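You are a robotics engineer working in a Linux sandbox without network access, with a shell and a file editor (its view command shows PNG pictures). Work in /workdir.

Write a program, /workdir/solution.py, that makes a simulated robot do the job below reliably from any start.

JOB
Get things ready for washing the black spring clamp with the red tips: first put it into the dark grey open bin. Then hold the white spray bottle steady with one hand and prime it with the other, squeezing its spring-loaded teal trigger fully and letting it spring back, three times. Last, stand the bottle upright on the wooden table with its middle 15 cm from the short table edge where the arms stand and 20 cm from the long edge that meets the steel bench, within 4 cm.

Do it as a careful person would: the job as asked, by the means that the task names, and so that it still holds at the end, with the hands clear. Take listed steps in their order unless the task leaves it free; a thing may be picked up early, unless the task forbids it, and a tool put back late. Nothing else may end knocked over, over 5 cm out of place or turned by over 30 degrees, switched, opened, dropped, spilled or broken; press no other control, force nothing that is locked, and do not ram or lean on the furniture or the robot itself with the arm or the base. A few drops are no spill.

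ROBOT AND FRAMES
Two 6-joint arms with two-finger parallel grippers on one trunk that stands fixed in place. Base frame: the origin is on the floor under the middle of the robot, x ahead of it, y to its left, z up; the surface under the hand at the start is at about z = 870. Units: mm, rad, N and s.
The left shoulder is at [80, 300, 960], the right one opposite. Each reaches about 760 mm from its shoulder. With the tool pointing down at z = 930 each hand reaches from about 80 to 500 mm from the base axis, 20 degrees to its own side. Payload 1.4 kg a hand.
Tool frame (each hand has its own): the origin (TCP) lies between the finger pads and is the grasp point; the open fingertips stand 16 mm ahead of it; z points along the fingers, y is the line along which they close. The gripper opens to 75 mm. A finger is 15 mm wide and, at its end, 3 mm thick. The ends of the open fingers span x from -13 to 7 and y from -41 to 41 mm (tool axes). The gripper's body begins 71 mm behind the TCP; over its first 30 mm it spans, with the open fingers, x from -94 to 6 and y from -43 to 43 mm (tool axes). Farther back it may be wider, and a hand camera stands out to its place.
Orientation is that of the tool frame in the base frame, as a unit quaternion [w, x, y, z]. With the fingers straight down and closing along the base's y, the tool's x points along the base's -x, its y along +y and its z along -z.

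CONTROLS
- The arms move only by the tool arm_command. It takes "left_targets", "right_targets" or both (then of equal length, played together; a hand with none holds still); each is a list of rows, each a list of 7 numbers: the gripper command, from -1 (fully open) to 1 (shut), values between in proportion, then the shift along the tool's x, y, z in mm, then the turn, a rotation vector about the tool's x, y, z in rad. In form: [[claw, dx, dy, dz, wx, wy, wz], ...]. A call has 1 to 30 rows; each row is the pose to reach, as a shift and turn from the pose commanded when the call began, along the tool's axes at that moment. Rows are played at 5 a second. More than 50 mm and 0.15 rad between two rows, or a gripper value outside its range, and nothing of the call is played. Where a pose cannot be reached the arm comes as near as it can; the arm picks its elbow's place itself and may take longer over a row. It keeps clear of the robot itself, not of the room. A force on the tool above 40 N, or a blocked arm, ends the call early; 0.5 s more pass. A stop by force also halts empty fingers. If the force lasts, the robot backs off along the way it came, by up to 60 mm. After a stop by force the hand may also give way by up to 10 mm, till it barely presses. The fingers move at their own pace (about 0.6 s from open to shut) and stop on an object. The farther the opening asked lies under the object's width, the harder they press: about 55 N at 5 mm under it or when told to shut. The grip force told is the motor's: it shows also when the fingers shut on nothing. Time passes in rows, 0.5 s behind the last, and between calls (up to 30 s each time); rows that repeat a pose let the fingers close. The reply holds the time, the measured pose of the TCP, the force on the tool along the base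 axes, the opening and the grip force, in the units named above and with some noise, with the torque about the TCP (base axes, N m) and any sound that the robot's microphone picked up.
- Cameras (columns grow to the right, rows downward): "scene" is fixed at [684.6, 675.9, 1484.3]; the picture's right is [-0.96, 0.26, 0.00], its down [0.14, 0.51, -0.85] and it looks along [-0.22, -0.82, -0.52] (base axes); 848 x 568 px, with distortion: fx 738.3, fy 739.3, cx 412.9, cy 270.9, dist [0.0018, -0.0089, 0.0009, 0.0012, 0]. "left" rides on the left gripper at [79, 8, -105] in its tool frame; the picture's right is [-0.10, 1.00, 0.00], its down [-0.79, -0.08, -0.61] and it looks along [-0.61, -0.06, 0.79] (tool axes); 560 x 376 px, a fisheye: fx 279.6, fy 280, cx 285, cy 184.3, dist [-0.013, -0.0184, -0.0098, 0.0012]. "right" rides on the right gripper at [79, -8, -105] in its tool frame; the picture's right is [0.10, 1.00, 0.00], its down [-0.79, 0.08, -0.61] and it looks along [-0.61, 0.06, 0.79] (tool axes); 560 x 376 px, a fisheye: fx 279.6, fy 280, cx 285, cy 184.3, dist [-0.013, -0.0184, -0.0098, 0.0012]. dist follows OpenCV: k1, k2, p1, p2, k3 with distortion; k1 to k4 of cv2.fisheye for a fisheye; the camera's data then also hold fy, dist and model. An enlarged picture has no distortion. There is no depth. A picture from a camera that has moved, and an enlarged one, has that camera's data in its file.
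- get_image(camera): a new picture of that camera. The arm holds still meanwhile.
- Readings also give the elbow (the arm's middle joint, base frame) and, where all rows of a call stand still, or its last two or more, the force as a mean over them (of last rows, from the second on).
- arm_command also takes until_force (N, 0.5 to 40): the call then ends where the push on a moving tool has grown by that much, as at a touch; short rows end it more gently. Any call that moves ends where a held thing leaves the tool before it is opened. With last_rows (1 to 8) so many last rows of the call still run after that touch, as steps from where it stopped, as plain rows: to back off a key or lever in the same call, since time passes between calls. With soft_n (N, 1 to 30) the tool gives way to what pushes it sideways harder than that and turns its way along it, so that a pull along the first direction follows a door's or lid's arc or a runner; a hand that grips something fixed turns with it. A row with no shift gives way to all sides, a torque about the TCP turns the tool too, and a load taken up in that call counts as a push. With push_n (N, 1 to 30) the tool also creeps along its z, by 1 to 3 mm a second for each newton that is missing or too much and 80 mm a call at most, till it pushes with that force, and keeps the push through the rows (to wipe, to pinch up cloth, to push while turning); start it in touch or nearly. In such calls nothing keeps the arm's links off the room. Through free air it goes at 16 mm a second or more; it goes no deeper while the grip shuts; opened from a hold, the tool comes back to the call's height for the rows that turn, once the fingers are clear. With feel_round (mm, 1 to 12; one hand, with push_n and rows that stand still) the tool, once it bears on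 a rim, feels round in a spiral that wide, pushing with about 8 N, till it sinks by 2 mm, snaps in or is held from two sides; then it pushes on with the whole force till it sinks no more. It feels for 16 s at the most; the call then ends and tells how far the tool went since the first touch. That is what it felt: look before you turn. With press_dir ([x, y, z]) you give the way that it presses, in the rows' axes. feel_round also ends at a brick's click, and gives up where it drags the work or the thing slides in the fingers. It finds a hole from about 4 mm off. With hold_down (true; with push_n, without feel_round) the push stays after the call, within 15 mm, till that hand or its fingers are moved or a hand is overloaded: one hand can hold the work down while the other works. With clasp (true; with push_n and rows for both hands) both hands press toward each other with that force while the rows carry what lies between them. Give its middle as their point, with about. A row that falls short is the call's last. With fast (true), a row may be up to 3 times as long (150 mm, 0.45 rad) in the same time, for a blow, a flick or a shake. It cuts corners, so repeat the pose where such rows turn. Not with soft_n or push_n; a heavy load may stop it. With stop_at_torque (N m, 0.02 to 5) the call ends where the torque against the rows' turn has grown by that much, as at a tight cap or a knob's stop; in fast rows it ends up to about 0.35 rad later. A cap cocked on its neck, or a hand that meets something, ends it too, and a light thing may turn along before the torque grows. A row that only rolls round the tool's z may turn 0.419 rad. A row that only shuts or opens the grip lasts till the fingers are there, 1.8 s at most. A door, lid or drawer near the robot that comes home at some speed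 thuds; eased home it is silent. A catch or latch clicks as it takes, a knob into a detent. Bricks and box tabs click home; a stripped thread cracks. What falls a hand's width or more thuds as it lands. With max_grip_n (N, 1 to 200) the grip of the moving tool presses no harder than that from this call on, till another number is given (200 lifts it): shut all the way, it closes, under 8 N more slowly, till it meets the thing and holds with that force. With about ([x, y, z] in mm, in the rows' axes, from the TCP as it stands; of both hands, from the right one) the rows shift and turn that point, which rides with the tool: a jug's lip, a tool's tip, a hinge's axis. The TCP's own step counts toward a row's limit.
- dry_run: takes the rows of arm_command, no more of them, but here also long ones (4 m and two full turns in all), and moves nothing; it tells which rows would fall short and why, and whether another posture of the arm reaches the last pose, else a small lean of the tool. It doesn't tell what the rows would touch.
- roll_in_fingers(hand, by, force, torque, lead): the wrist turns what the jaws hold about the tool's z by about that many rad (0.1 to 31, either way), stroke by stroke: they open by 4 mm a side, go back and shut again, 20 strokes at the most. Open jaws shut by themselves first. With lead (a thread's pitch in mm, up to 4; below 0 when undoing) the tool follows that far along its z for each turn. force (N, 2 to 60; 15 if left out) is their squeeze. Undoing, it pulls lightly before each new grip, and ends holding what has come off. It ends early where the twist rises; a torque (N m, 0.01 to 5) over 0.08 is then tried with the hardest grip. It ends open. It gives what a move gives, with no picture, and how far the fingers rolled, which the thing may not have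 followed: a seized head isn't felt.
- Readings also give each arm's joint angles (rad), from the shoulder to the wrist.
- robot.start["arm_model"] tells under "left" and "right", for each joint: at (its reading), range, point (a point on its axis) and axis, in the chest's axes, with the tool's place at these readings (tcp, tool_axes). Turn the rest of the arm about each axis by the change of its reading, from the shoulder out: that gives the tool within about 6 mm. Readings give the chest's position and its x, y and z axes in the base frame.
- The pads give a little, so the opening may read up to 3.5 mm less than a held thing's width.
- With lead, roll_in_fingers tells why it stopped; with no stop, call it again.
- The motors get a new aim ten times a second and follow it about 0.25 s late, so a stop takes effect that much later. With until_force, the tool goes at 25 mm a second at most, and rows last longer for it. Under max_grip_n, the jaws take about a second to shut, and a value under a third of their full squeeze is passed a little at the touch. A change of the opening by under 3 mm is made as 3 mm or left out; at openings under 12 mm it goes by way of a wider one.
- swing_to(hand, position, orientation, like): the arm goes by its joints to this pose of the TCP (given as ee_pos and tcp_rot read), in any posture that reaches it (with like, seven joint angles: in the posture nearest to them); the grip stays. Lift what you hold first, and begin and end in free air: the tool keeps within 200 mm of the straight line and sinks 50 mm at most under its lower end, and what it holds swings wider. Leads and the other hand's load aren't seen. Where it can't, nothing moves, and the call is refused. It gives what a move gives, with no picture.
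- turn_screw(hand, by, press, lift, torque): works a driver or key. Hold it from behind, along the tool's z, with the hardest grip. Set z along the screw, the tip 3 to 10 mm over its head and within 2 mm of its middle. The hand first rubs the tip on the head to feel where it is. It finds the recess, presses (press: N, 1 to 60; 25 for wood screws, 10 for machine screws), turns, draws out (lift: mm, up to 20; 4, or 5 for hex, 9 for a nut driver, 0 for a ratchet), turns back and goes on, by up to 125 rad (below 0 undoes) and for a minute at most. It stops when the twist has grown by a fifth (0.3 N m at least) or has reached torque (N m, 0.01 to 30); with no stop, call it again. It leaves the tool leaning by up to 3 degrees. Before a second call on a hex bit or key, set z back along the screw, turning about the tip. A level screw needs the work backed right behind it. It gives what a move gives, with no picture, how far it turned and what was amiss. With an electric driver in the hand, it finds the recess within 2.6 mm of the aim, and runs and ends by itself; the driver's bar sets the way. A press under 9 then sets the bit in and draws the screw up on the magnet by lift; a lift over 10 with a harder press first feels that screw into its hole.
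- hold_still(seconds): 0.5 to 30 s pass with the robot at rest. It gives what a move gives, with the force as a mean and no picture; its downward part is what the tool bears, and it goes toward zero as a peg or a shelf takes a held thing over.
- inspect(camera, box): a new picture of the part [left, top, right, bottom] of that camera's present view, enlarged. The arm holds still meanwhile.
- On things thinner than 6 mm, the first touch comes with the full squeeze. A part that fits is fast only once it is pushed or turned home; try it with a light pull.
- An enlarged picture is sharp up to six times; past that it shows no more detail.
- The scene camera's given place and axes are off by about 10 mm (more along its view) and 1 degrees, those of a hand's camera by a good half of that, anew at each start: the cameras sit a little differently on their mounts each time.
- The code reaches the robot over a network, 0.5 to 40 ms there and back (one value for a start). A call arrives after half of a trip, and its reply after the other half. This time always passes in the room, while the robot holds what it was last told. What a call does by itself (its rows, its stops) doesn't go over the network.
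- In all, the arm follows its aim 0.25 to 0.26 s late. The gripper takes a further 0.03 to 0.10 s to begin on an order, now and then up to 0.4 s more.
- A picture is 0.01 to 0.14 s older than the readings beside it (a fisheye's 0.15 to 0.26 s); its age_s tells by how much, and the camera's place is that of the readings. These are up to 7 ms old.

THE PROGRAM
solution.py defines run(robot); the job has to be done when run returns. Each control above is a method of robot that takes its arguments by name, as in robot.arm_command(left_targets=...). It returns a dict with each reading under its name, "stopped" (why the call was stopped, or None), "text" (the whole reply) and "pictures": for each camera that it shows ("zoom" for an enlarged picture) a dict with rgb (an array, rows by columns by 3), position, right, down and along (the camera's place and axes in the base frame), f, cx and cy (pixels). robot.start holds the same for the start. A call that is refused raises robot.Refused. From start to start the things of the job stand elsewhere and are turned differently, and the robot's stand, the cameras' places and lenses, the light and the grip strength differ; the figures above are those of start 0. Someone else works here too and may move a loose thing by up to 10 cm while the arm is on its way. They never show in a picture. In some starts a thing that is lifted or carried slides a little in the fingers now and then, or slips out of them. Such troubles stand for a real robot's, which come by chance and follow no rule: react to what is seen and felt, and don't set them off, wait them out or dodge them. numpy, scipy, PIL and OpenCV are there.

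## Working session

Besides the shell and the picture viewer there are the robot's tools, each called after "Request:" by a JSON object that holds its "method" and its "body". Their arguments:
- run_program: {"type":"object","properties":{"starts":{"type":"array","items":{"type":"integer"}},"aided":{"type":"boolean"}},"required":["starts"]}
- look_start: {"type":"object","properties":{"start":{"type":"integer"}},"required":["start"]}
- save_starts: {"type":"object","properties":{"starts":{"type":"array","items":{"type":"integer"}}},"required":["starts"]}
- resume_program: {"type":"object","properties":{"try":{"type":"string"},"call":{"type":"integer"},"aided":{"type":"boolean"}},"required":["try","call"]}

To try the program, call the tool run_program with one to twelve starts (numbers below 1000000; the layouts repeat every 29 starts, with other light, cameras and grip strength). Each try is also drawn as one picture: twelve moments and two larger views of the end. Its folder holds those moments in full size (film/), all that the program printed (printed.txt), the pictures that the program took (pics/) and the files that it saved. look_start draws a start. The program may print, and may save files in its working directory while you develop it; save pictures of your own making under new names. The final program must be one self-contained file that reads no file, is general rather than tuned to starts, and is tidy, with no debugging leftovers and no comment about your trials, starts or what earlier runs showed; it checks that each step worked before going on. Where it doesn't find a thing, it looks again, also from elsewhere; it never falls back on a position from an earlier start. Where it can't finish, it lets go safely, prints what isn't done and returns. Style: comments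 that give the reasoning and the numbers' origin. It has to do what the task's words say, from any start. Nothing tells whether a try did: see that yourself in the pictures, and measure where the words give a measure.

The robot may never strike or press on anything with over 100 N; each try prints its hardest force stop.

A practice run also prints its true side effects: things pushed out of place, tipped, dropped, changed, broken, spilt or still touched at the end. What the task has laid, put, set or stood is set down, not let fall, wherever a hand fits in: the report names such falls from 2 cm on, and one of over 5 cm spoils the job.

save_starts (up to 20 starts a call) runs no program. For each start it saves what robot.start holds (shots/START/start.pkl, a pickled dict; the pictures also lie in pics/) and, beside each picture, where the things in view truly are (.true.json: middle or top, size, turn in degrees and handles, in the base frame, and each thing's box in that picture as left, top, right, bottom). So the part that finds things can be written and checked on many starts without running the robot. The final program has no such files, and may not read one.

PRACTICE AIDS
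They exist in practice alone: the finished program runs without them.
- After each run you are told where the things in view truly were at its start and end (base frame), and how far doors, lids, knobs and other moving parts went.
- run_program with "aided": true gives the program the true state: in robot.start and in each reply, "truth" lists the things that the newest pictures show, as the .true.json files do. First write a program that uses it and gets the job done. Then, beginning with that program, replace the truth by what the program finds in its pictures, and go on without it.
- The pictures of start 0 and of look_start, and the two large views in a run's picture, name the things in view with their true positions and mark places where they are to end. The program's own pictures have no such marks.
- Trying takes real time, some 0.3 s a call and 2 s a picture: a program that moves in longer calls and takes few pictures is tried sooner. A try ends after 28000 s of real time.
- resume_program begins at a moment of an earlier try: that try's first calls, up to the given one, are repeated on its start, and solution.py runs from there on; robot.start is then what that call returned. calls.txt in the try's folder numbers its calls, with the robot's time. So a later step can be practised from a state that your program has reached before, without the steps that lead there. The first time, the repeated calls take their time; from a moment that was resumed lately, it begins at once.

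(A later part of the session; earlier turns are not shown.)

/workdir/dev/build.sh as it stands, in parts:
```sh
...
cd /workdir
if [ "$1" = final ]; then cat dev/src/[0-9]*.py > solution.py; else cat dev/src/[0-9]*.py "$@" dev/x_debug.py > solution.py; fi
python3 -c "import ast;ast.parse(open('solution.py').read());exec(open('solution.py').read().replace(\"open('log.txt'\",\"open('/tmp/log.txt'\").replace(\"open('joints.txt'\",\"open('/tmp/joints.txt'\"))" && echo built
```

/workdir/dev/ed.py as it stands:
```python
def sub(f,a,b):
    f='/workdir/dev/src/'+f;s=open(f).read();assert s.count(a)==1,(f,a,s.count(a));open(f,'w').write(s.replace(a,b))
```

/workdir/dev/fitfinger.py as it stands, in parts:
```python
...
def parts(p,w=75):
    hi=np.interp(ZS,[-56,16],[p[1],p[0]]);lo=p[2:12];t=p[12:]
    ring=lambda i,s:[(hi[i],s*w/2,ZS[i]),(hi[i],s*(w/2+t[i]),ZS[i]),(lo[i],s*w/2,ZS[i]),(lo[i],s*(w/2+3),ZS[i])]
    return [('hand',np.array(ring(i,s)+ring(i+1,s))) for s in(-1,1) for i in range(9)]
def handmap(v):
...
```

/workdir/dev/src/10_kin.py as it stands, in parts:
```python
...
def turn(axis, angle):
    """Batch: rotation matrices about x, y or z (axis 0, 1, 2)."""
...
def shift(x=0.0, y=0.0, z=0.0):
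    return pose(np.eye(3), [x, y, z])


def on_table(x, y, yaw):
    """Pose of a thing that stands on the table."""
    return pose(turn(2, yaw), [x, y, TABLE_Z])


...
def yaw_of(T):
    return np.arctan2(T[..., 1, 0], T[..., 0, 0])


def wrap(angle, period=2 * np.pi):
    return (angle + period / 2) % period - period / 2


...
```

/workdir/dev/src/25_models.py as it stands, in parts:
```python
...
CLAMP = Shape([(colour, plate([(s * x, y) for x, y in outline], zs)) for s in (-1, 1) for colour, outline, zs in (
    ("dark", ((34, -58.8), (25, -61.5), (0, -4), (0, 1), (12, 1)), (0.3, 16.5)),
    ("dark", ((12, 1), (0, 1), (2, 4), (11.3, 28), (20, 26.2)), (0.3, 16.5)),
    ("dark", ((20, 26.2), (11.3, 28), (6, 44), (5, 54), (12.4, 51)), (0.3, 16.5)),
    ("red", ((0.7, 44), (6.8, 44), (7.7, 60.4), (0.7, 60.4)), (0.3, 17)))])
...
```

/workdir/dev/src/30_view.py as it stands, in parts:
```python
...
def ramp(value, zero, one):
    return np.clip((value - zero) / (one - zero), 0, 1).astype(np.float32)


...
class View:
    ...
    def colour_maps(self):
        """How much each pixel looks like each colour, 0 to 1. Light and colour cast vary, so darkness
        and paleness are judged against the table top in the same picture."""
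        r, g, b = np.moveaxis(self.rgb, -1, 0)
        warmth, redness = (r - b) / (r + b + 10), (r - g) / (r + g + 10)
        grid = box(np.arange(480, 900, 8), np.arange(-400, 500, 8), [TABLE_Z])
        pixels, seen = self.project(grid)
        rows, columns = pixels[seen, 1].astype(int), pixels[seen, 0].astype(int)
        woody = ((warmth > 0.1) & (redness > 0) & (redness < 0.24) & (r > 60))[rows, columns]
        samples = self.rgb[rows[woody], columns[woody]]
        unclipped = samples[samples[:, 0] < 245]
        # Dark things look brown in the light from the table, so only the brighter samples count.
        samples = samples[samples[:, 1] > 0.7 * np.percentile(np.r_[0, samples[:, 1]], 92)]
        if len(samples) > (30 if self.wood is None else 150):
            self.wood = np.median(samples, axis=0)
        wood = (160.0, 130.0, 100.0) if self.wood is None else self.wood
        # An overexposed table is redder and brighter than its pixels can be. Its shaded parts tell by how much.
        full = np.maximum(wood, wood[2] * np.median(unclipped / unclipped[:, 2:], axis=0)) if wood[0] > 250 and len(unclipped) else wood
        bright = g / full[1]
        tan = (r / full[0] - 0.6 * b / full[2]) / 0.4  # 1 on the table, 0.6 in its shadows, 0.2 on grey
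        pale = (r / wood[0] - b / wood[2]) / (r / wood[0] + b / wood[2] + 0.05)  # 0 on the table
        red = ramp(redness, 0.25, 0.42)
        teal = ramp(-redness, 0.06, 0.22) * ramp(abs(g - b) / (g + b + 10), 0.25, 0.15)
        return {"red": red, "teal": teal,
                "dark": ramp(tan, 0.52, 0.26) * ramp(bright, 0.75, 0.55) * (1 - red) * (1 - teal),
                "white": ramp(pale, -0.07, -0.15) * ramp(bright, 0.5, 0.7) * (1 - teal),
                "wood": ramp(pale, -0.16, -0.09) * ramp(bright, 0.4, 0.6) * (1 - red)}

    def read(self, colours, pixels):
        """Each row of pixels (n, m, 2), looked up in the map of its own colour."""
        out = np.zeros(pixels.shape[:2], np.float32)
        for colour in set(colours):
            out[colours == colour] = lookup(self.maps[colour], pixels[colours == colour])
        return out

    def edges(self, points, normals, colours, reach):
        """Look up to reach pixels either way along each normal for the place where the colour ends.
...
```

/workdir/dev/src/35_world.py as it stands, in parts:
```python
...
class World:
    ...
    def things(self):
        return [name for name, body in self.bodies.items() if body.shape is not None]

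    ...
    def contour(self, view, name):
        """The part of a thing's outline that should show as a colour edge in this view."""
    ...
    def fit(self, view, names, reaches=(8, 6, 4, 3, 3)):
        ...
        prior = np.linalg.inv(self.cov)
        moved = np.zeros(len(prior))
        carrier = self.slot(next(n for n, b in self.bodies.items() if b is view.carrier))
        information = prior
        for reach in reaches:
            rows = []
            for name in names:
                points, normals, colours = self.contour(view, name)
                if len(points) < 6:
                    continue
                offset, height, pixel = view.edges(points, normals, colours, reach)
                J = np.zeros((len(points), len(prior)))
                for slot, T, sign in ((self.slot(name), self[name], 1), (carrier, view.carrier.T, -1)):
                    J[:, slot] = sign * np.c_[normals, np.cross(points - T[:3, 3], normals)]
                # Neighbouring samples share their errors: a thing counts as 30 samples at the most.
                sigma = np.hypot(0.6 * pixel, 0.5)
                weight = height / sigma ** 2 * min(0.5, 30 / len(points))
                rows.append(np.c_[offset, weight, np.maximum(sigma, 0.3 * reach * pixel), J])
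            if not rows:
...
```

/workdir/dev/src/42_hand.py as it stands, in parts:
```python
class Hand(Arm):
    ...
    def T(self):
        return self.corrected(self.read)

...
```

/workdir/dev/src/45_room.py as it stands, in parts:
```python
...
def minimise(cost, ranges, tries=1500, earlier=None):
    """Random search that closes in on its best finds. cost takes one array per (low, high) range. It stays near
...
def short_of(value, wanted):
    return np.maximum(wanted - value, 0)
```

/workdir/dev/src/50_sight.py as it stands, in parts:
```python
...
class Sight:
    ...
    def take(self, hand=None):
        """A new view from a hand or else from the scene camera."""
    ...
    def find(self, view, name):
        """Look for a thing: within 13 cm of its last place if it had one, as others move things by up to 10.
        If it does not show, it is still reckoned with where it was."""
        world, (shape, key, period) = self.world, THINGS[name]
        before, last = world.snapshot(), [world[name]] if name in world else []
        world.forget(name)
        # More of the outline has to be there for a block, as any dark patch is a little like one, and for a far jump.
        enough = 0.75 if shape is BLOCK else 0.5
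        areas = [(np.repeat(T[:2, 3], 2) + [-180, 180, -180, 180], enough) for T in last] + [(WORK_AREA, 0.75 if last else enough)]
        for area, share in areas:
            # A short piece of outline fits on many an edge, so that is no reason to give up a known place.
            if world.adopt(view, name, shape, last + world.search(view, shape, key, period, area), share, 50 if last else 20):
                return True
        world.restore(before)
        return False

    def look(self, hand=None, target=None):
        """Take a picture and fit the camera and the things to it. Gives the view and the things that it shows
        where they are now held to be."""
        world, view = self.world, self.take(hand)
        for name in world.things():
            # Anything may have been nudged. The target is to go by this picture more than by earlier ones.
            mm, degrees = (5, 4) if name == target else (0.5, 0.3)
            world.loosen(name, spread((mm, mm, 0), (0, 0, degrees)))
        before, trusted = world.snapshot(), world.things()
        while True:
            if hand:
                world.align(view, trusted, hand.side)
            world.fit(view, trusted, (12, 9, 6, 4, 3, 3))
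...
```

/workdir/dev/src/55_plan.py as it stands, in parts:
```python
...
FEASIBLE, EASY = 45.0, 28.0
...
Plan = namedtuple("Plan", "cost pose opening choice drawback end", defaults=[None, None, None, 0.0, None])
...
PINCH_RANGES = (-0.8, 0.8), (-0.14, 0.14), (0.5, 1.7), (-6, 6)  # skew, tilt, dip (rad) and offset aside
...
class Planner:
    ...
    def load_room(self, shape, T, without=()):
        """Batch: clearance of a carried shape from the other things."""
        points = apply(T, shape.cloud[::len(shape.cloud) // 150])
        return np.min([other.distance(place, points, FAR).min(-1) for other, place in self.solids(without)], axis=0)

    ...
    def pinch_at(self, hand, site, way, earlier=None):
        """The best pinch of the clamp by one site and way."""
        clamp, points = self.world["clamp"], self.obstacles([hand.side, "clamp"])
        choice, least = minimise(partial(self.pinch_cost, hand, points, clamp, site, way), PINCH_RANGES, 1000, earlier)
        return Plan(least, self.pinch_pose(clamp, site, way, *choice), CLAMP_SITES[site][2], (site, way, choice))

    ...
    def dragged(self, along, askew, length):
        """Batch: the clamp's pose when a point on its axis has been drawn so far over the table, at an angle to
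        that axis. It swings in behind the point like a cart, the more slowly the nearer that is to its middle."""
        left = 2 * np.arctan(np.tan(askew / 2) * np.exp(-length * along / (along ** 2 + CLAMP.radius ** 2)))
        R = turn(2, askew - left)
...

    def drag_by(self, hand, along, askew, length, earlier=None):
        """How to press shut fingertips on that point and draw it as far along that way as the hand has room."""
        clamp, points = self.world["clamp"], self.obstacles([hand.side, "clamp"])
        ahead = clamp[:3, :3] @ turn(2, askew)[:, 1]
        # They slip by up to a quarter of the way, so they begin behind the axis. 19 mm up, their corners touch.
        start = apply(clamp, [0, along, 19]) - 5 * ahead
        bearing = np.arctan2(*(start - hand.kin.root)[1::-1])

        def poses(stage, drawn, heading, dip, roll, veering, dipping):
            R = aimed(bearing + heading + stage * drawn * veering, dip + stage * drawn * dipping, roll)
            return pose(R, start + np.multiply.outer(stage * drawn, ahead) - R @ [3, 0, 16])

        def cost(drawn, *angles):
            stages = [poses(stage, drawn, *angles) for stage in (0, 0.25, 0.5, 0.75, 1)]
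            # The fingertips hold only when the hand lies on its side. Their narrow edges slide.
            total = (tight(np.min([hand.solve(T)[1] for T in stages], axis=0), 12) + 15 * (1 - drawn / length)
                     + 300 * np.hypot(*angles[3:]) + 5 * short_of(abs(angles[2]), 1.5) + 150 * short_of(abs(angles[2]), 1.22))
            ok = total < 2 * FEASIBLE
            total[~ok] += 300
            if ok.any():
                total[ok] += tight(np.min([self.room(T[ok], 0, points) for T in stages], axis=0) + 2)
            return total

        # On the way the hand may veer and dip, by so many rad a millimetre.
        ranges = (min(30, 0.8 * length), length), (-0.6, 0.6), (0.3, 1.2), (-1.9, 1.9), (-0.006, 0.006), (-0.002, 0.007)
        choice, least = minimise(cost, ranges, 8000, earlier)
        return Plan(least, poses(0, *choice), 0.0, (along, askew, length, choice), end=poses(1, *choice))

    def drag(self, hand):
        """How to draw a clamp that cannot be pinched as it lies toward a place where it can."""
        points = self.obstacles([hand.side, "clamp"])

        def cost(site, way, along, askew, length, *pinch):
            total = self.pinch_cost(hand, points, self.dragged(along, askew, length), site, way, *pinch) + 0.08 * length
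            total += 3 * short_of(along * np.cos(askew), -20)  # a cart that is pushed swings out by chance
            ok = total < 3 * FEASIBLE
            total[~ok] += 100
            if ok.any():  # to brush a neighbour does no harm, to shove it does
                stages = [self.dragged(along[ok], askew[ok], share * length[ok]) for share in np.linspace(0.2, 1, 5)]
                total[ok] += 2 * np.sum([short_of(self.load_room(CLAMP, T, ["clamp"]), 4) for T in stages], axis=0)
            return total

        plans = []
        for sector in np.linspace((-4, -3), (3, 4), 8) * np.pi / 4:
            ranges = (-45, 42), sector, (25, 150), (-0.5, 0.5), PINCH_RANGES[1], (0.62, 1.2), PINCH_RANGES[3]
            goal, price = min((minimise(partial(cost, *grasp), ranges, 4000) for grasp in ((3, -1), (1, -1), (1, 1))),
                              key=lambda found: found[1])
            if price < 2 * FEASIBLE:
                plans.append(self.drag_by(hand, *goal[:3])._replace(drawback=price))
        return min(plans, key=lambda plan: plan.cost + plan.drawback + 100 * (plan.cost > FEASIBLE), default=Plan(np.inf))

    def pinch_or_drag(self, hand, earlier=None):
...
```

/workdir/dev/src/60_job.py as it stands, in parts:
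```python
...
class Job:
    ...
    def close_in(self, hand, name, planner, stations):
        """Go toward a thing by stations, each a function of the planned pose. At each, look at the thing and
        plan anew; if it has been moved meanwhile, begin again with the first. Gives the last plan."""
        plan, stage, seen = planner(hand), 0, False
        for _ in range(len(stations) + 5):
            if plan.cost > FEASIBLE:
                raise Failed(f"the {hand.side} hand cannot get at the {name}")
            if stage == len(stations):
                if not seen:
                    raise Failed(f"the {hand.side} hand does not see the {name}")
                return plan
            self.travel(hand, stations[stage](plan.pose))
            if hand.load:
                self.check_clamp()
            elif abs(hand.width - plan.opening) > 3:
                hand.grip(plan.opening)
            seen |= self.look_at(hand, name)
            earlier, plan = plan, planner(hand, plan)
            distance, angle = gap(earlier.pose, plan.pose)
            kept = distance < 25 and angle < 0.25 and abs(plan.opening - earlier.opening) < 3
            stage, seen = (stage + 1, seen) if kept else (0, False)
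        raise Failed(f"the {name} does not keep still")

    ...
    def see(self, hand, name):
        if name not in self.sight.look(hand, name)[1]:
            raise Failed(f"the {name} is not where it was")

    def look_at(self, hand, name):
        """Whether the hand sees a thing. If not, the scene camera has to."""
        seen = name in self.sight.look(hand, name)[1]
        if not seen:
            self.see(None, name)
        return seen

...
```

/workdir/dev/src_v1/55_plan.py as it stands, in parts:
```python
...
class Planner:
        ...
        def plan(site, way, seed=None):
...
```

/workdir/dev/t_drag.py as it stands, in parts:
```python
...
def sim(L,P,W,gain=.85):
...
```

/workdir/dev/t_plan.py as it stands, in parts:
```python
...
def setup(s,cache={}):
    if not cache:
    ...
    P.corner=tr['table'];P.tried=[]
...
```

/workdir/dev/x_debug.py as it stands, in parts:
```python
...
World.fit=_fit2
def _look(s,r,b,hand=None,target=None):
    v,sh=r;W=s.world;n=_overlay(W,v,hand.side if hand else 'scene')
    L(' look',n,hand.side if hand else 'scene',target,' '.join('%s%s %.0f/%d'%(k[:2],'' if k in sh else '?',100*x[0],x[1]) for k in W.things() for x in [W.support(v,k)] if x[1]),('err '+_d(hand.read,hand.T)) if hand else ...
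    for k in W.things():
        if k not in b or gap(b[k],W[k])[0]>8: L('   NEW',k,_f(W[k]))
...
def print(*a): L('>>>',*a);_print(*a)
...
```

View /tmp/m.png

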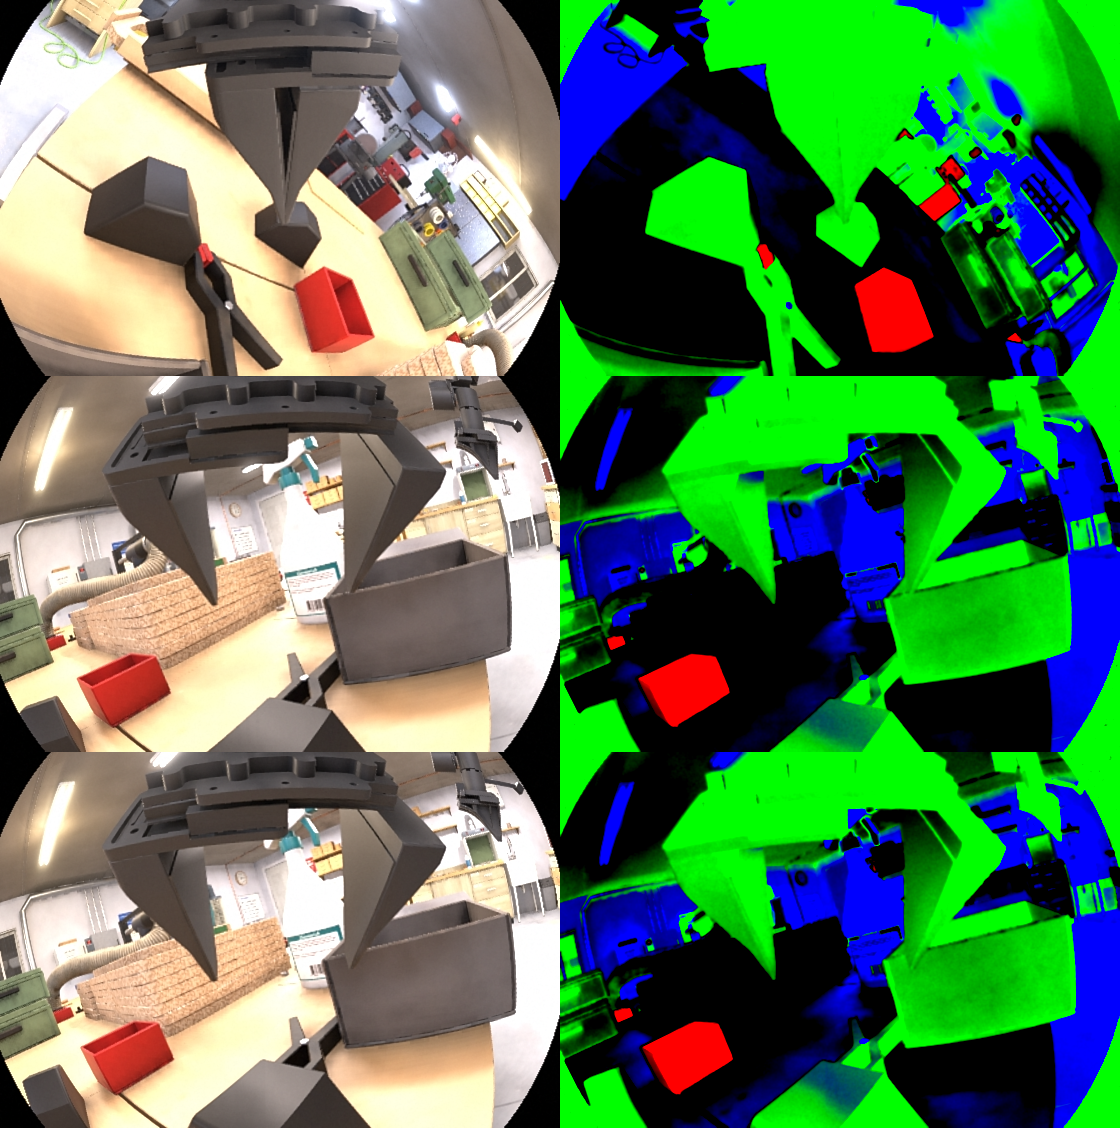

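```bash
cd /workdir; export OMP_NUM_THREADS=1; python3 - <<'EOF'
exec(open('dev/ed.py').read())
sub('30_view.py','''        unclipped = samples[samples[:, 0] < 245]
''','')
sub('30_view.py','''        # An overexposed table is redder and brighter than its pixels can be. Its shaded parts tell by how much.
        full = np.maximum(wood, wood[2] * np.median(unclipped / unclipped[:, 2:], axis=0)) if wood[0] > 250 and len(unclipped) else wood
        bright = g / full[1]
        tan = (r / full[0] - 0.6 * b / full[2]) / 0.4''','''        clipped = 1 + 0.25 * ramp(wood[0], 245, 254)  # an overexposed table is brighter than its pixels tell
        bright = g / wood[1]
        tan = (r / wood[0] / clipped - 0.6 * b / wood[2]) / 0.4''')
sub('30_view.py','ramp(bright, 0.75, 0.55)','ramp(bright / clipped, 0.75, 0.55)')
sub('35_world.py','''                if len(points) < 6:
                    continue
                offset, height, pixel = view.edges(points, normals, colours, reach)''','''                if len(points) < 20:  # so short a piece fits on many an edge
                    continue
                offset, height, pixel = view.edges(points, normals, colours, reach)''')
sub('50_sight.py','''            # A short piece of outline fits on many an edge, so that is no reason to give up a known place.
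''','''            # It takes more of its outline to give up a known place than to make a first guess.
''')
EOF
python3 dev/t_near.py; cd dev; python3 /tmp/cm.py ../runs/040_start43/pics/{148,119,172}_left.png
```

```text
{'bottle': array([784., -27.]), 'bin': array([622.,  83.]), 'tub': array([911., 261.]), 'block2': array([865., 372.]), 'block1': array([658., 288.]), 'clamp': array([709., 182.])} 17.0
107 z972 bo 48/116 bi 91/368 tu 89/222 bl 98/51 bl 98/47 cl 97/87 err [ 7.  1. -1.] [-1.3 -0.5  0.7] clamp 2
111 z928 bo 68/69 bi 62/265 tu 54/111 bl? 0/22 err [ 4. -1.  1.] [-0.3 -0.2  1.9] clamp 12
119 z981 bo 64/164 bi 90/374 tu 91/225 bl 93/45 bl 100/38 cl 97/85 err [ 7.  1. -1.] [-1.3 -0.5  0.8] clamp 2
123 z929 bo 70/68 bi 60/238 tu 95/120 err [3. 3. 1.] [-1.4 -0.1  1.9] clamp 16
136 z983 bo 55/149 bi 88/336 tu 79/228 bl 100/46 bl 99/27 cl 94/97 err [7. 2. 0.] [-1.2 -0.4  0.8] clamp 3
145 z977 bo 66/136 bi 92/375 tu 88/223 bl 100/54 bl 99/40 cl 98/90 err [ 7.  1. -1.] [-1.2 -0.4  0.7] clamp 2
148 z927 bo 80/75 bi 80/169 tu 54/256 bl 46/38 bl 43/72 cl? 0/3 err [9. 3. 3.] [-0.5  0.6 -0.8] clamp 5
156 z980 bo 55/133 bi 90/378 tu 88/222 bl 100/54 bl 99/38 cl 99/95 err [ 7.  1. -0.] [-1.2 -0.5  0.7] clamp 2
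160 z930 bo 68/73 bi 82/99 tu 79/256 bl 93/43 bl 86/69 cl 88/50 err [ 7.  2. -1.] [-0.7 -0.4  0.3] clamp 52
168 z983 bo 64/152 bi 91/378 tu 88/223 bl 100/51 bl 97/33 cl 97/96 err [ 7.  2. -0.] [-1.2 -0.4  0.9] clamp 2
172 z927 bo 80/75 bi 88/138 tu 51/256 bl 44/72 err [10.  5.  4.] [-0.7  0.5 -0.6] clamp 6
181 z984 bo 70/145 bi 91/382 tu 87/227 bl 100/48 bl 95/29 cl 97/106 err [ 7.  2. -0.] [-1.2 -0.4  0.9] clamp 2
190 z980 bo 43/146 bi 91/377 tu 89/222 bl 100/50 bl 100/37 cl 97/96 err [ 7.  2. -1.] [-1.2 -0.4  0.8] clamp 2
197 z983 bo 64/150 bi 92/377 tu 89/223 bl 100/52 bl 100/35 cl 97/95 err [ 7.  1. -0.] [-1.2 -0.5  0.7] clamp 2
200 z926 bo 72/72 bi 67/219 tu 54/189 bl 43/70 cl? 0/17 err [9. 3. 2.] [-0.4  0.1  0.3] clamp 4
../runs/040_start43/pics/148_left.png [217.27 173.49 140.83] sat0.12
../runs/040_start43/pics/119_left.png [254.54 234.62 180.85] sat0.23
../runs/040_start43/pics/172_left.png [213.59 172.4  138.96] sat0.12
```

View /tmp/m.png

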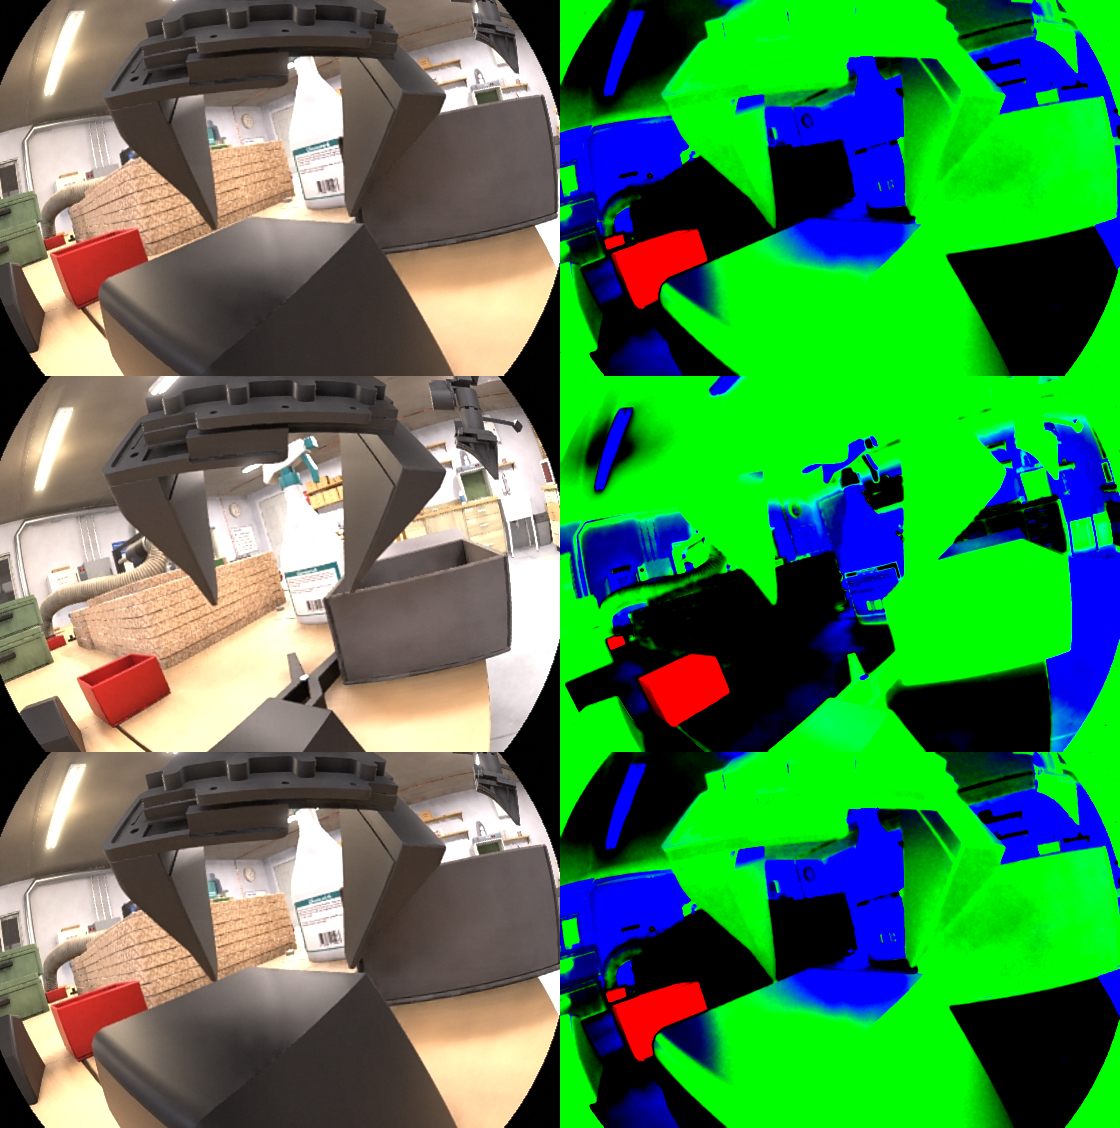

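```bash
cd /workdir; export OMP_NUM_THREADS=1; python3 - <<'EOF'
exec(open('dev/ed.py').read())
sub('50_sight.py','''    def look(self, hand=None, target=None):
        """Take a picture and fit the camera and the things to it. Gives the view and the things that it shows
        where they are now held to be."""
        world, view = self.world, self.take(hand)
''','''    def look(self, hand=None, target=None, aligned=False):
        """Take a picture and fit the camera and the things to it. Gives the view and the things that it shows
        where they are now held to be. aligned: the hand has seen the target from close by already."""
        world, view = self.world, self.take(hand)
        if aligned and len(world.contour(view, target)[0]) < 25:
            return view, set()  # something near blocks the view, so this picture could only mislead
''')
sub('50_sight.py','50 if last else 20','60 if last else 20')
sub('60_job.py','''            seen |= self.look_at(hand, name)''','''            seen |= self.look_at(hand, name, seen)''')
sub('60_job.py','''    def look_at(self, hand, name):
        """Whether the hand sees a thing. If not, the scene camera has to."""
        seen = name in self.sight.look(hand, name)[1]''','''    def look_at(self, hand, name, aligned=False):
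        """Whether the hand sees a thing. If not, the scene camera has to."""
        seen = name in self.sight.look(hand, name, aligned)[1]''')
sub('60_job.py','''        if name not in self.sight.look(hand, name)[1]:
            self.sight.look(None, name)''','''        if name not in self.sight.look(hand, name, aligned=True)[1]:
            self.sight.look(None, name)''')
s=open('dev/x_debug.py').read().replace('def _look(s,r,b,hand=None,target=None):','def _look(s,r,b,hand=None,target=None,aligned=False):');open('dev/x_debug.py','w').write(s)
EOF
cat dev/t_drag.py; sed -n 1,25p dev/t_plan.py; time python3 dev/t_drag.py 14
```

```text
exec(open('/workdir/dev/t_plan.py').read().split("if __name__")[0])
fm=lambda T:(*T[:2,3].round().astype(int).tolist(),int(np.degrees(yaw_of(T))))
def sim(L,P,W,gain=.85):
    for i in range(6):
        t=time.time();p=min((P.pinch_at(L,s,w) for s in range(4) for w in(-1,1)),key=lambda p:p.cost)
        print('  ',fm(W['clamp']),'pinch %.0f'%p.cost,p.choice[:2],deg(p.choice[2][:3]),'room %.0f'%P.load_room(CLAMP,W['clamp'][None],['clamp'])[0],'%.0fs'%(time.time()-t),flush=True)
        if p.cost<EASY: return
        t=time.time();d=P.drag(L)
        if d.pose is None: print('     none');return
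        along,askew,length,ch=d.choice
        print('     drag along %.0f askew %.0f len %.0f drawn %.0f'%(along,np.degrees(askew),length,ch[0]),'cost %.0f+%.0f'%(d.cost,d.drawback),deg(ch[1:4]),deg(ch[4:]*ch[0]),'%.0fs'%(time.time()-t))
        if d.cost>FEASIBLE: return
        W.bodies['clamp'].T=P.dragged(np.array([along]),np.array([askew]),gain*ch[:1])[0]
if __name__=='__main__':
  for s in map(int,sys.argv[1:]):
    L,R,P,W,tr=setup(s);print(s);sim(L,P,W)
    if s==14:
      for e,dx in(([-8,0,5,0,-.04,0],0),([0,0,-5,0,.05,0],5),([0,0,0,0,0,0],10)):
        L,R,P,W,tr=setup(s);L.error=np.array(e,float);print(s,e,dx)
        for n in W.things(): W.bodies[n].T=shift(dx,-dx/2)@W[n]
        sim(L,P,W);L.error=np.zeros(6)
exec(open('/workdir/dev/lib.py').read())
class Fake:
    def __init__(s,st): s.start=st
def setq(h,q): h.q=np.array(q);h.read=h.kin.forward(q)
def setup(s,cache={}):
    if not cache:
        r=Fake(start(0));cache['h']=Hand(r,'left'),Hand(r,'right');cache['P']=Planner(None,cache['h'])
    L,R=cache['h'];P=cache['P'];W=P.world=World();tr=truth(s)
    P.corner=tr['table'];P.tried=[]
    for n in THINGS: W.put(n,Body(tr[n],THINGS[n][0]),STANDING)
    for h,y in((L,300),(R,-300)): h.load=None;h.width=75;setq(h,h.solve(pose(aimed(0,1.3),[410,y,1030]))[0])
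    return L,R,P,W,tr
deg=lambda a:np.degrees(a).round().astype(int)
if __name__=='__main__':
  for s in map(int,sys.argv[2:]):
    L,R,P,W,tr=setup(s);o=f'{s:2d} '
    if 'c' in sys.argv[1]:
        t=time.time();c,T,op,ch=P.pinch(L);o+=f'pinch {c:.0f} site{ch[0]} {deg(ch[2])} reach {L.solve(T)[1]:.0f} room {P.room(T[None],op,P.obstacles(L,["clamp"]))[0]:.0f} {time.time()-t:.1f}s | '
        G=inverse(T)@W['clamp'];W.forget('clamp');L.load=(CLAMP,G)
        t=time.time();c,T,f,ch=P.release(L,op-14);o+=f'rel {c:.0f} fall {f:.0f} h {ch[2]:.0f} {deg(ch[3:])} reach {L.solve(T)[1]:.0f} room {P.room(T[None],op-14,P.obstacles(L))[0]:.0f} {time.time()-t:.1f}s | ';L.load=None
    if 'b' in sys.argv[1]:
        W.forget('clamp');t=time.time();c,T,ch=P.head_grip(R);o+=f'grip {c:.0f} {deg(ch[:2])} {ch[2]:.0f} reach {R.solve(T)[1]:.0f} {time.time()-t:.1f}s | '
        setq(R,R.solve(T)[0]);R.width=22;R.load=(BOTTLE,inverse(pose(aimed(np.pi,ch[1]),[ch[2],0,254])@shift(5,0,-5)));W.forget('bottle');goal=apply(tr['table'],np.array([150,200,0.]))
        t=time.time();c,S,dip=P.priming_spot(R,L,tr['table'],goal);o+=f'spot {c:.0f} {(S-tr["table"])[:2,3].round()} {deg(wrap(yaw_of(S)-np.pi))} dip {deg(dip)} {time.time()-t:.1f}s last {deg(wrap(yaw_of(P.last_spot(R,tr["table"],goal))-np.pi))}'
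    print(o,flush=True)
14
   (806, 223, -3) pinch 839 (0, -1) [46  8 29] room 34 0s
     drag along 35 askew 45 len 150 drawn 30 cost 19+41 [ 3 24 88] [10  2] 13s
   (793, 242, 2) pinch 542 (1, -1) [46  8 29] room 38 0s
     drag along 29 askew 118 len 114 drawn 30 cost 30+32 [ 7 28 78] [4 5] 18s
   (774, 229, 9) pinch 190 (2, -1) [46  6 29] room 40 0s
     drag along 26 askew 90 len 53 drawn 47 cost 44+67 [-5 35 59] [-2 12] 17s
   (740, 224, 21) pinch 48 (1, -1) [43  8 40] room 3 1s
     drag along 25 askew 142 len 36 drawn 34 cost 16+45 [ 19  49 -70] [-4  2] 32s
   (733, 197, 26) pinch 39 (3, -1) [29  8 42] room 18 1s
     drag along 6 askew 57 len 48 drawn 48 cost 5+23 [ 25  45 -70] [7 1] 46s
   (693, 201, 28) pinch 24 (1, -1) [ 7  8 40] room 7 2s
14 [-8, 0, 5, 0, -0.04, 0] 0
   (806, 223, -3) pinch 963 (0, -1) [46  8 29] room 34 0s
     drag along 32 askew 45 len 149 drawn 40 cost 30+57 [ 3 20 87] [11  6] 13s
   (788, 248, 4) pinch 572 (1, -1) [46  8 29] room 38 0s
     drag along 32 askew 120 len 110 drawn 30 cost 73+38 [10 25 82] [4 5] 16s
14 [0, 0, -5, 0, 0.05, 0] 5
   (811, 220, -3) pinch 881 (0, -1) [46  8 29] room 34 0s
     drag along 38 askew 45 len 150 drawn 32 cost 23+43 [ 4 22 90] [11  3] 14s
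   (797, 241, 3) pinch 561 (1, -1) [46  8 29] room 35 0s
     drag along 32 askew 118 len 113 drawn 31 cost 72+35 [ 7 26 80] [5 3] 16s
14 [0, 0, 0, 0, 0, 0] 10
   (816, 218, -3) pinch 970 (0, -1) [46  8 29] room 34 0s
     drag along 40 askew 45 len 150 drawn 30 cost 36+49 [ 5 20 92] [10  3] 12s
   (803, 237, 3) pinch 671 (1, -1) [46  8 29] room 34 0s
     drag along 25 askew 119 len 112 drawn 112 cost 114+40 [ 4 24 85] [-25  -9] 15s
real	3m39.136s
user	3m30.214s
sys	0m1.591s
```

```bash
cd /workdir; export OMP_NUM_THREADS=1; sed -n '/^def minimise/,/^$/p' dev/src/45_room.py dev/src/10_kin.py; cat > dev/t_grid14.py <<'EOF'
exec(open('/workdir/dev/t_plan.py').read().split("if __name__")[0])
fm=lambda T:(*T[:2,3].round().astype(int).tolist(),int(np.degrees(yaw_of(T))))
L,R,P,W,tr=setup(14);print({n:fm(W[n]) for n in W.things()})
if len(sys.argv)>2: x,y,a=map(float,sys.argv[2:5]);W.bodies['clamp'].T=on_table(x,y,np.radians(a))
c0=W['clamp']
for along in eval(sys.argv[1]):
  for dirn in (150,165,180,195,210,225):
    askew=wrap(np.radians(dirn-90)-yaw_of(c0));ls=np.arange(10,151,10.)
    rooms=P.load_room(CLAMP,P.dragged(along+0*ls,askew+0*ls,ls),['clamp']);n=np.argmax(np.r_[rooms,-1]<3)
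    if n<3: continue
    d=P.drag_by(L,along,askew,ls[n-1]);dr=d.choice[3][0]
    if d.cost>60: print(along,dirn,'len',ls[n-1],'cost %.0f'%d.cost);continue
    W.bodies['clamp'].T=P.dragged(np.array([along]),np.array([askew]),np.array([.9*dr]))[0]
    p=min((P.pinch_at(L,s,w) for s in range(4) for w in(-1,1)),key=lambda p:p.cost)
    print(along,dirn,'len',ls[n-1],'cost %.0f drawn %.0f'%(d.cost,dr),fm(W['clamp']),'pinch %.0f'%p.cost,p.choice[:2],flush=True);W.bodies['clamp'].T=c0
EOF
python3 dev/t_grid14.py "(-42,-25,-8)" > /tmp/a.txt & python3 dev/t_grid14.py "(10,25,40)" > /tmp/b.txt; wait; cat /tmp/a.txt; tail -n +2 /tmp/b.txt
```

```text
def minimise(cost, ranges, tries=1500, earlier=None):
    """Random search that closes in on its best finds. cost takes one array per (low, high) range. It stays near
    an earlier answer unless another is clearly better. Gives the best values and their cost."""
    random = np.random.default_rng(0)
    low, high = np.array(ranges, float).T

{'bottle': (770, -20, 180), 'bin': (613, 85, -170), 'tub': (895, 263, 3), 'block1': (660, 288, 10), 'block2': (850, 373, 170), 'clamp': (806, 223, -3)}
-42 150 len 110.0 cost 73
-42 165 len 130.0 cost 142
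-42 180 len 120.0 cost 90
-42 195 len 90.0 cost 94
-42 210 len 90.0 cost 95
-42 225 len 100.0 cost 80
-25 150 len 100.0 cost 29 drawn 30 (785, 236, -9) pinch 503 (3, 1)
-25 165 len 100.0 cost 72
-25 180 len 120.0 cost 70
-25 195 len 80.0 cost 35 drawn 73 (749, 205, -19) pinch 190 (0, 1)
-25 210 len 80.0 cost 21 drawn 72 (756, 190, -16) pinch 190 (2, 1)
-25 225 len 100.0 cost 72
-8 150 len 90.0 cost 96
-8 165 len 80.0 cost 41 drawn 30 (780, 230, -5) pinch 536 (3, 1)
-8 180 len 90.0 cost 76
-8 195 len 80.0 cost 61
-8 210 len 90.0 cost 61
-8 225 len 100.0 cost 28 drawn 50 (775, 191, -5) pinch 489 (0, -1)
10 150 len 80.0 cost 30 drawn 30 (783, 237, 0) pinch 475 (0, -1)
10 165 len 70.0 cost 48 drawn 32 (779, 230, 0) pinch 404 (0, -1)
10 180 len 80.0 cost 53 drawn 30 (779, 223, 0) pinch 416 (0, -1)
10 195 len 100.0 cost 72
10 210 len 100.0 cost 67
10 225 len 120.0 cost 67
25 150 len 90.0 cost 17 drawn 46 (775, 244, 6) pinch 211 (3, -1)
25 165 len 70.0 cost 21 drawn 32 (782, 230, 4) pinch 350 (3, -1)
25 180 len 70.0 cost 28 drawn 30 (782, 223, 4) pinch 351 (3, -1)
25 195 len 140.0 cost 58 drawn 121 (713, 197, 26) pinch 33 (3, -1)
25 210 len 130.0 cost 53 drawn 31 (785, 209, 3) pinch 401 (3, -1)
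25 225 len 140.0 cost 59 drawn 30 (789, 204, 2) pinch 494 (3, -1)
40 150 len 100.0 cost 17 drawn 38 (784, 241, 7) pinch 294 (3, -1)
40 165 len 80.0 cost 16 drawn 44 (778, 234, 10) pinch 190 (2, -1)
40 180 len 80.0 cost 18 drawn 30 (786, 223, 7) pinch 328 (3, -1)
40 195 len 150.0 cost 24 drawn 30 (787, 216, 6) pinch 341 (3, -1)
40 210 len 140.0 cost 29 drawn 31 (788, 209, 6) pinch 371 (3, -1)
40 225 len 150.0 cost 31 drawn 31 (791, 203, 4) pinch 466 (3, -1)
```

```bash
cd /workdir; export OMP_NUM_THREADS=1; sed -n '/^def minimise/,/return/p' dev/src/45_room.py; python3 - <<'EOF'
exec(open('dev/ed.py').read())
sub('55_plan.py','''        plans = []
        for sector in np.linspace((-4, -3), (3, 4), 8) * np.pi / 4:
            ranges = (-45, 42), sector, (25, 150), (-0.5, 0.5), PINCH_RANGES[1], (0.62, 1.2), PINCH_RANGES[3]
            goal, price = min((minimise(partial(cost, *grasp), ranges, 4000) for grasp in ((3, -1), (1, -1), (1, 1))),
                              key=lambda found: found[1])
            if price < 2 * FEASIBLE:
                plans.append(self.drag_by(hand, *goal[:3])._replace(drawback=price))
        return min(plans, key=lambda plan: plan.cost + plan.drawback + 100 * (plan.cost > FEASIBLE), default=Plan(np.inf))
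''','''        # The best point to draw it by may be one that the hand cannot get at. Then each part of it has its turn.
        plans = [Plan(np.inf)]
        for alongs in ((-45, 42), (34, 42), (-45, -15), (-15, 15)):
            for sector in np.linspace((-4, -3), (3, 4), 8) * np.pi / 4:
                ranges = alongs, sector, (25, 150), (-0.5, 0.5), PINCH_RANGES[1], (0.62, 1.2), PINCH_RANGES[3]
                goal, price = min((minimise(partial(cost, *grasp), ranges, 4000) for grasp in ((3, -1), (1, -1), (1, 1))),
                                  key=lambda found: found[1])
                if price < 2 * FEASIBLE:
                    plans.append(self.drag_by(hand, *goal[:3])._replace(drawback=price))
            if min(plan.cost for plan in plans) < EASY:
                break
        return min(plans, key=lambda plan: plan.cost + plan.drawback + 2 * short_of(EASY, plan.cost) + 100 * (plan.cost > FEASIBLE))
''')
sub('55_plan.py','(min(30, 0.8 * length), length)','(20, length)')
s=open('dev/t_drag.py').read().replace('range(6)','range(9)').replace('''    if s==14:
      for e,dx in(([-8,0,5,0,-.04,0],0),([0,0,-5,0,.05,0],5),([0,0,0,0,0,0],10)):''','''    if 0:
      for e,dx in():''');open('dev/t_drag.py','w').write(s)
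open('dev/t_drag14.py','w').write('''exec(open('/workdir/dev/t_drag.py').read().split("\\nif __name__")[0])
C=(([0]*6,0),([-8,0,5,0,-.04,0],0),([0,0,-5,0,.05,0],5),([0,0,0,0,0,0],10))
for i in map(int,sys.argv[1:]):
    e,dx=C[i];L,R,P,W,tr=setup(14);L.error=np.array(e,float);print(e,dx)
    for n in W.things(): W.bodies[n].T=shift(dx,-dx/2)@W[n]
    sim(L,P,W);L.error=np.zeros(6)
''')
EOF
timeout 560 python3 dev/t_drag14.py 1 0 > /tmp/a.txt & timeout 560 python3 dev/t_drag14.py 3 2 > /tmp/b.txt; wait; cat /tmp/a.txt /tmp/b.txt
```

```text
def minimise(cost, ranges, tries=1500, earlier=None):
    """Random search that closes in on its best finds. cost takes one array per (low, high) range. It stays near
    an earlier answer unless another is clearly better. Gives the best values and their cost."""
    random = np.random.default_rng(0)
    low, high = np.array(ranges, float).T

    def total(x):
        return cost(*x.T) + (0 if earlier is None else 15 * np.linalg.norm((x - earlier) / (high - low), axis=1))
[-8, 0, 5, 0, -0.04, 0] 0
   (806, 223, -3) pinch 963 (0, -1) [46  8 29] room 34 0s
     drag along 30 askew 103 len 135 drawn 20 cost 27+36 [-4 22 76] [3 6] 11s
   (792, 220, 2) pinch 659 (1, -1) [46  8 29] room 40 0s
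     drag along 41 askew 35 len 146 drawn 23 cost 30+45 [ 3 28 80] [8 2] 35s
   (783, 236, 6) pinch 449 (3, -1) [46  8 29] room 40 0s
     drag along 42 askew 34 len 131 drawn 20 cost 34+44 [15 26 86] [7 0] 39s
   (774, 249, 9) pinch 255 (3, -1) [46  8 29] room 40 0s
     drag along 37 askew 121 len 99 drawn 21 cost 36+38 [16 28 75] [2 0] 48s
   (765, 238, 15) pinch 190 (3, -1) [45  5 29] room 27 0s
     drag along 37 askew 116 len 75 drawn 73 cost 48+36 [10 33 60] [-24  17] 55s
[0, 0, 0, 0, 0, 0] 0
   (806, 223, -3) pinch 839 (0, -1) [46  8 29] room 34 0s
     drag along 26 askew 103 len 140 drawn 20 cost 24+29 [-7 25 71] [4 6] 12s
   (791, 220, 1) pinch 536 (1, -1) [46  8 29] room 40 0s
     drag along 42 askew 34 len 144 drawn 24 cost 22+40 [ 5 30 82] [8 1] 14s
   (782, 237, 5) pinch 324 (3, -1) [46  8 29] room 40 0s
     drag along 41 askew 115 len 99 drawn 20 cost 22+31 [12 29 79] [3 3] 15s
   (772, 228, 11) pinch 190 (0, -1) [46  5 29] room 36 0s
     drag along 39 askew 18 len 123 drawn 23 cost 29+43 [15 32 77] [ 4 -1] 61s
   (764, 246, 13) pinch 190 (2, -1) [44  5 30] room 28 0s
     drag along 41 askew 17 len 110 drawn 110 cost 17+45 [-33  17 -79] [4 8] 19s
   (721, 327, 21) pinch 58 (3, -1) [23  8 36] room 4 1s
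     drag along -22 askew -26 len 25 drawn 25 cost 11+30 [-34  26 -82] [ 1 -1] 38s
   (722, 348, 23) pinch 27 (3, -1) [32  6 38] room 8 2s
[0, 0, 0, 0, 0, 0] 10
   (816, 218, -3) pinch 970 (0, -1) [46  8 29] room 34 0s
     drag along 26 askew 105 len 144 drawn 20 cost 32+36 [-6 20 73] [2 7] 31s
   (801, 214, 1) pinch 672 (1, -1) [46  8 29] room 40 0s
     drag along 42 askew 38 len 150 drawn 25 cost 32+46 [ 3 27 80] [9 2] 35s
   (791, 231, 6) pinch 423 (3, -1) [46  8 29] room 40 0s
     drag along 42 askew 116 len 109 drawn 21 cost 31+39 [11 27 78] [4 2] 42s
   (780, 222, 12) pinch 190 (2, -1) [46  7 29] room 32 0s
     drag along 42 askew 16 len 129 drawn 22 cost 30+49 [15 28 72] [5 1] 56s
   (772, 239, 14) pinch 190 (3, -1) [45  8 31] room 26 0s
     drag along 34 askew 120 len 86 drawn 20 cost 54+38 [13 32 62] [-5  6] 55s
[0, 0, -5, 0, 0.05, 0] 5
   (811, 220, -3) pinch 881 (0, -1) [46  8 29] room 34 0s
     drag along 38 askew 45 len 150 drawn 28 cost 20+43 [ 5 22 91] [10  3] 12s
   (799, 238, 2) pinch 599 (1, -1) [46  8 29] room 37 0s
     drag along 39 askew 117 len 111 drawn 26 cost 30+36 [11 25 84] [-1  6] 45s
   (785, 228, 10) pinch 220 (3, -1) [46  8 29] room 40 0s
     drag along 42 askew 22 len 126 drawn 20 cost 30+39 [14 29 81] [5 0] 51s
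   (777, 243, 12) pinch 190 (0, -1) [46  8 29] room 37 0s
     drag along 36 askew 118 len 89 drawn 20 cost 28+34 [16 30 71] [4 1] 34s
   (767, 232, 17) pinch 190 (2, -1) [42  4 31] room 23 0s
     drag along 14 askew 111 len 98 drawn 94 cost 44+31 [-8 38 61] [-32  12] 73s
   (708, 184, 30) pinch 28 (3, -1) [ 7  8 42] room 16 1s
```

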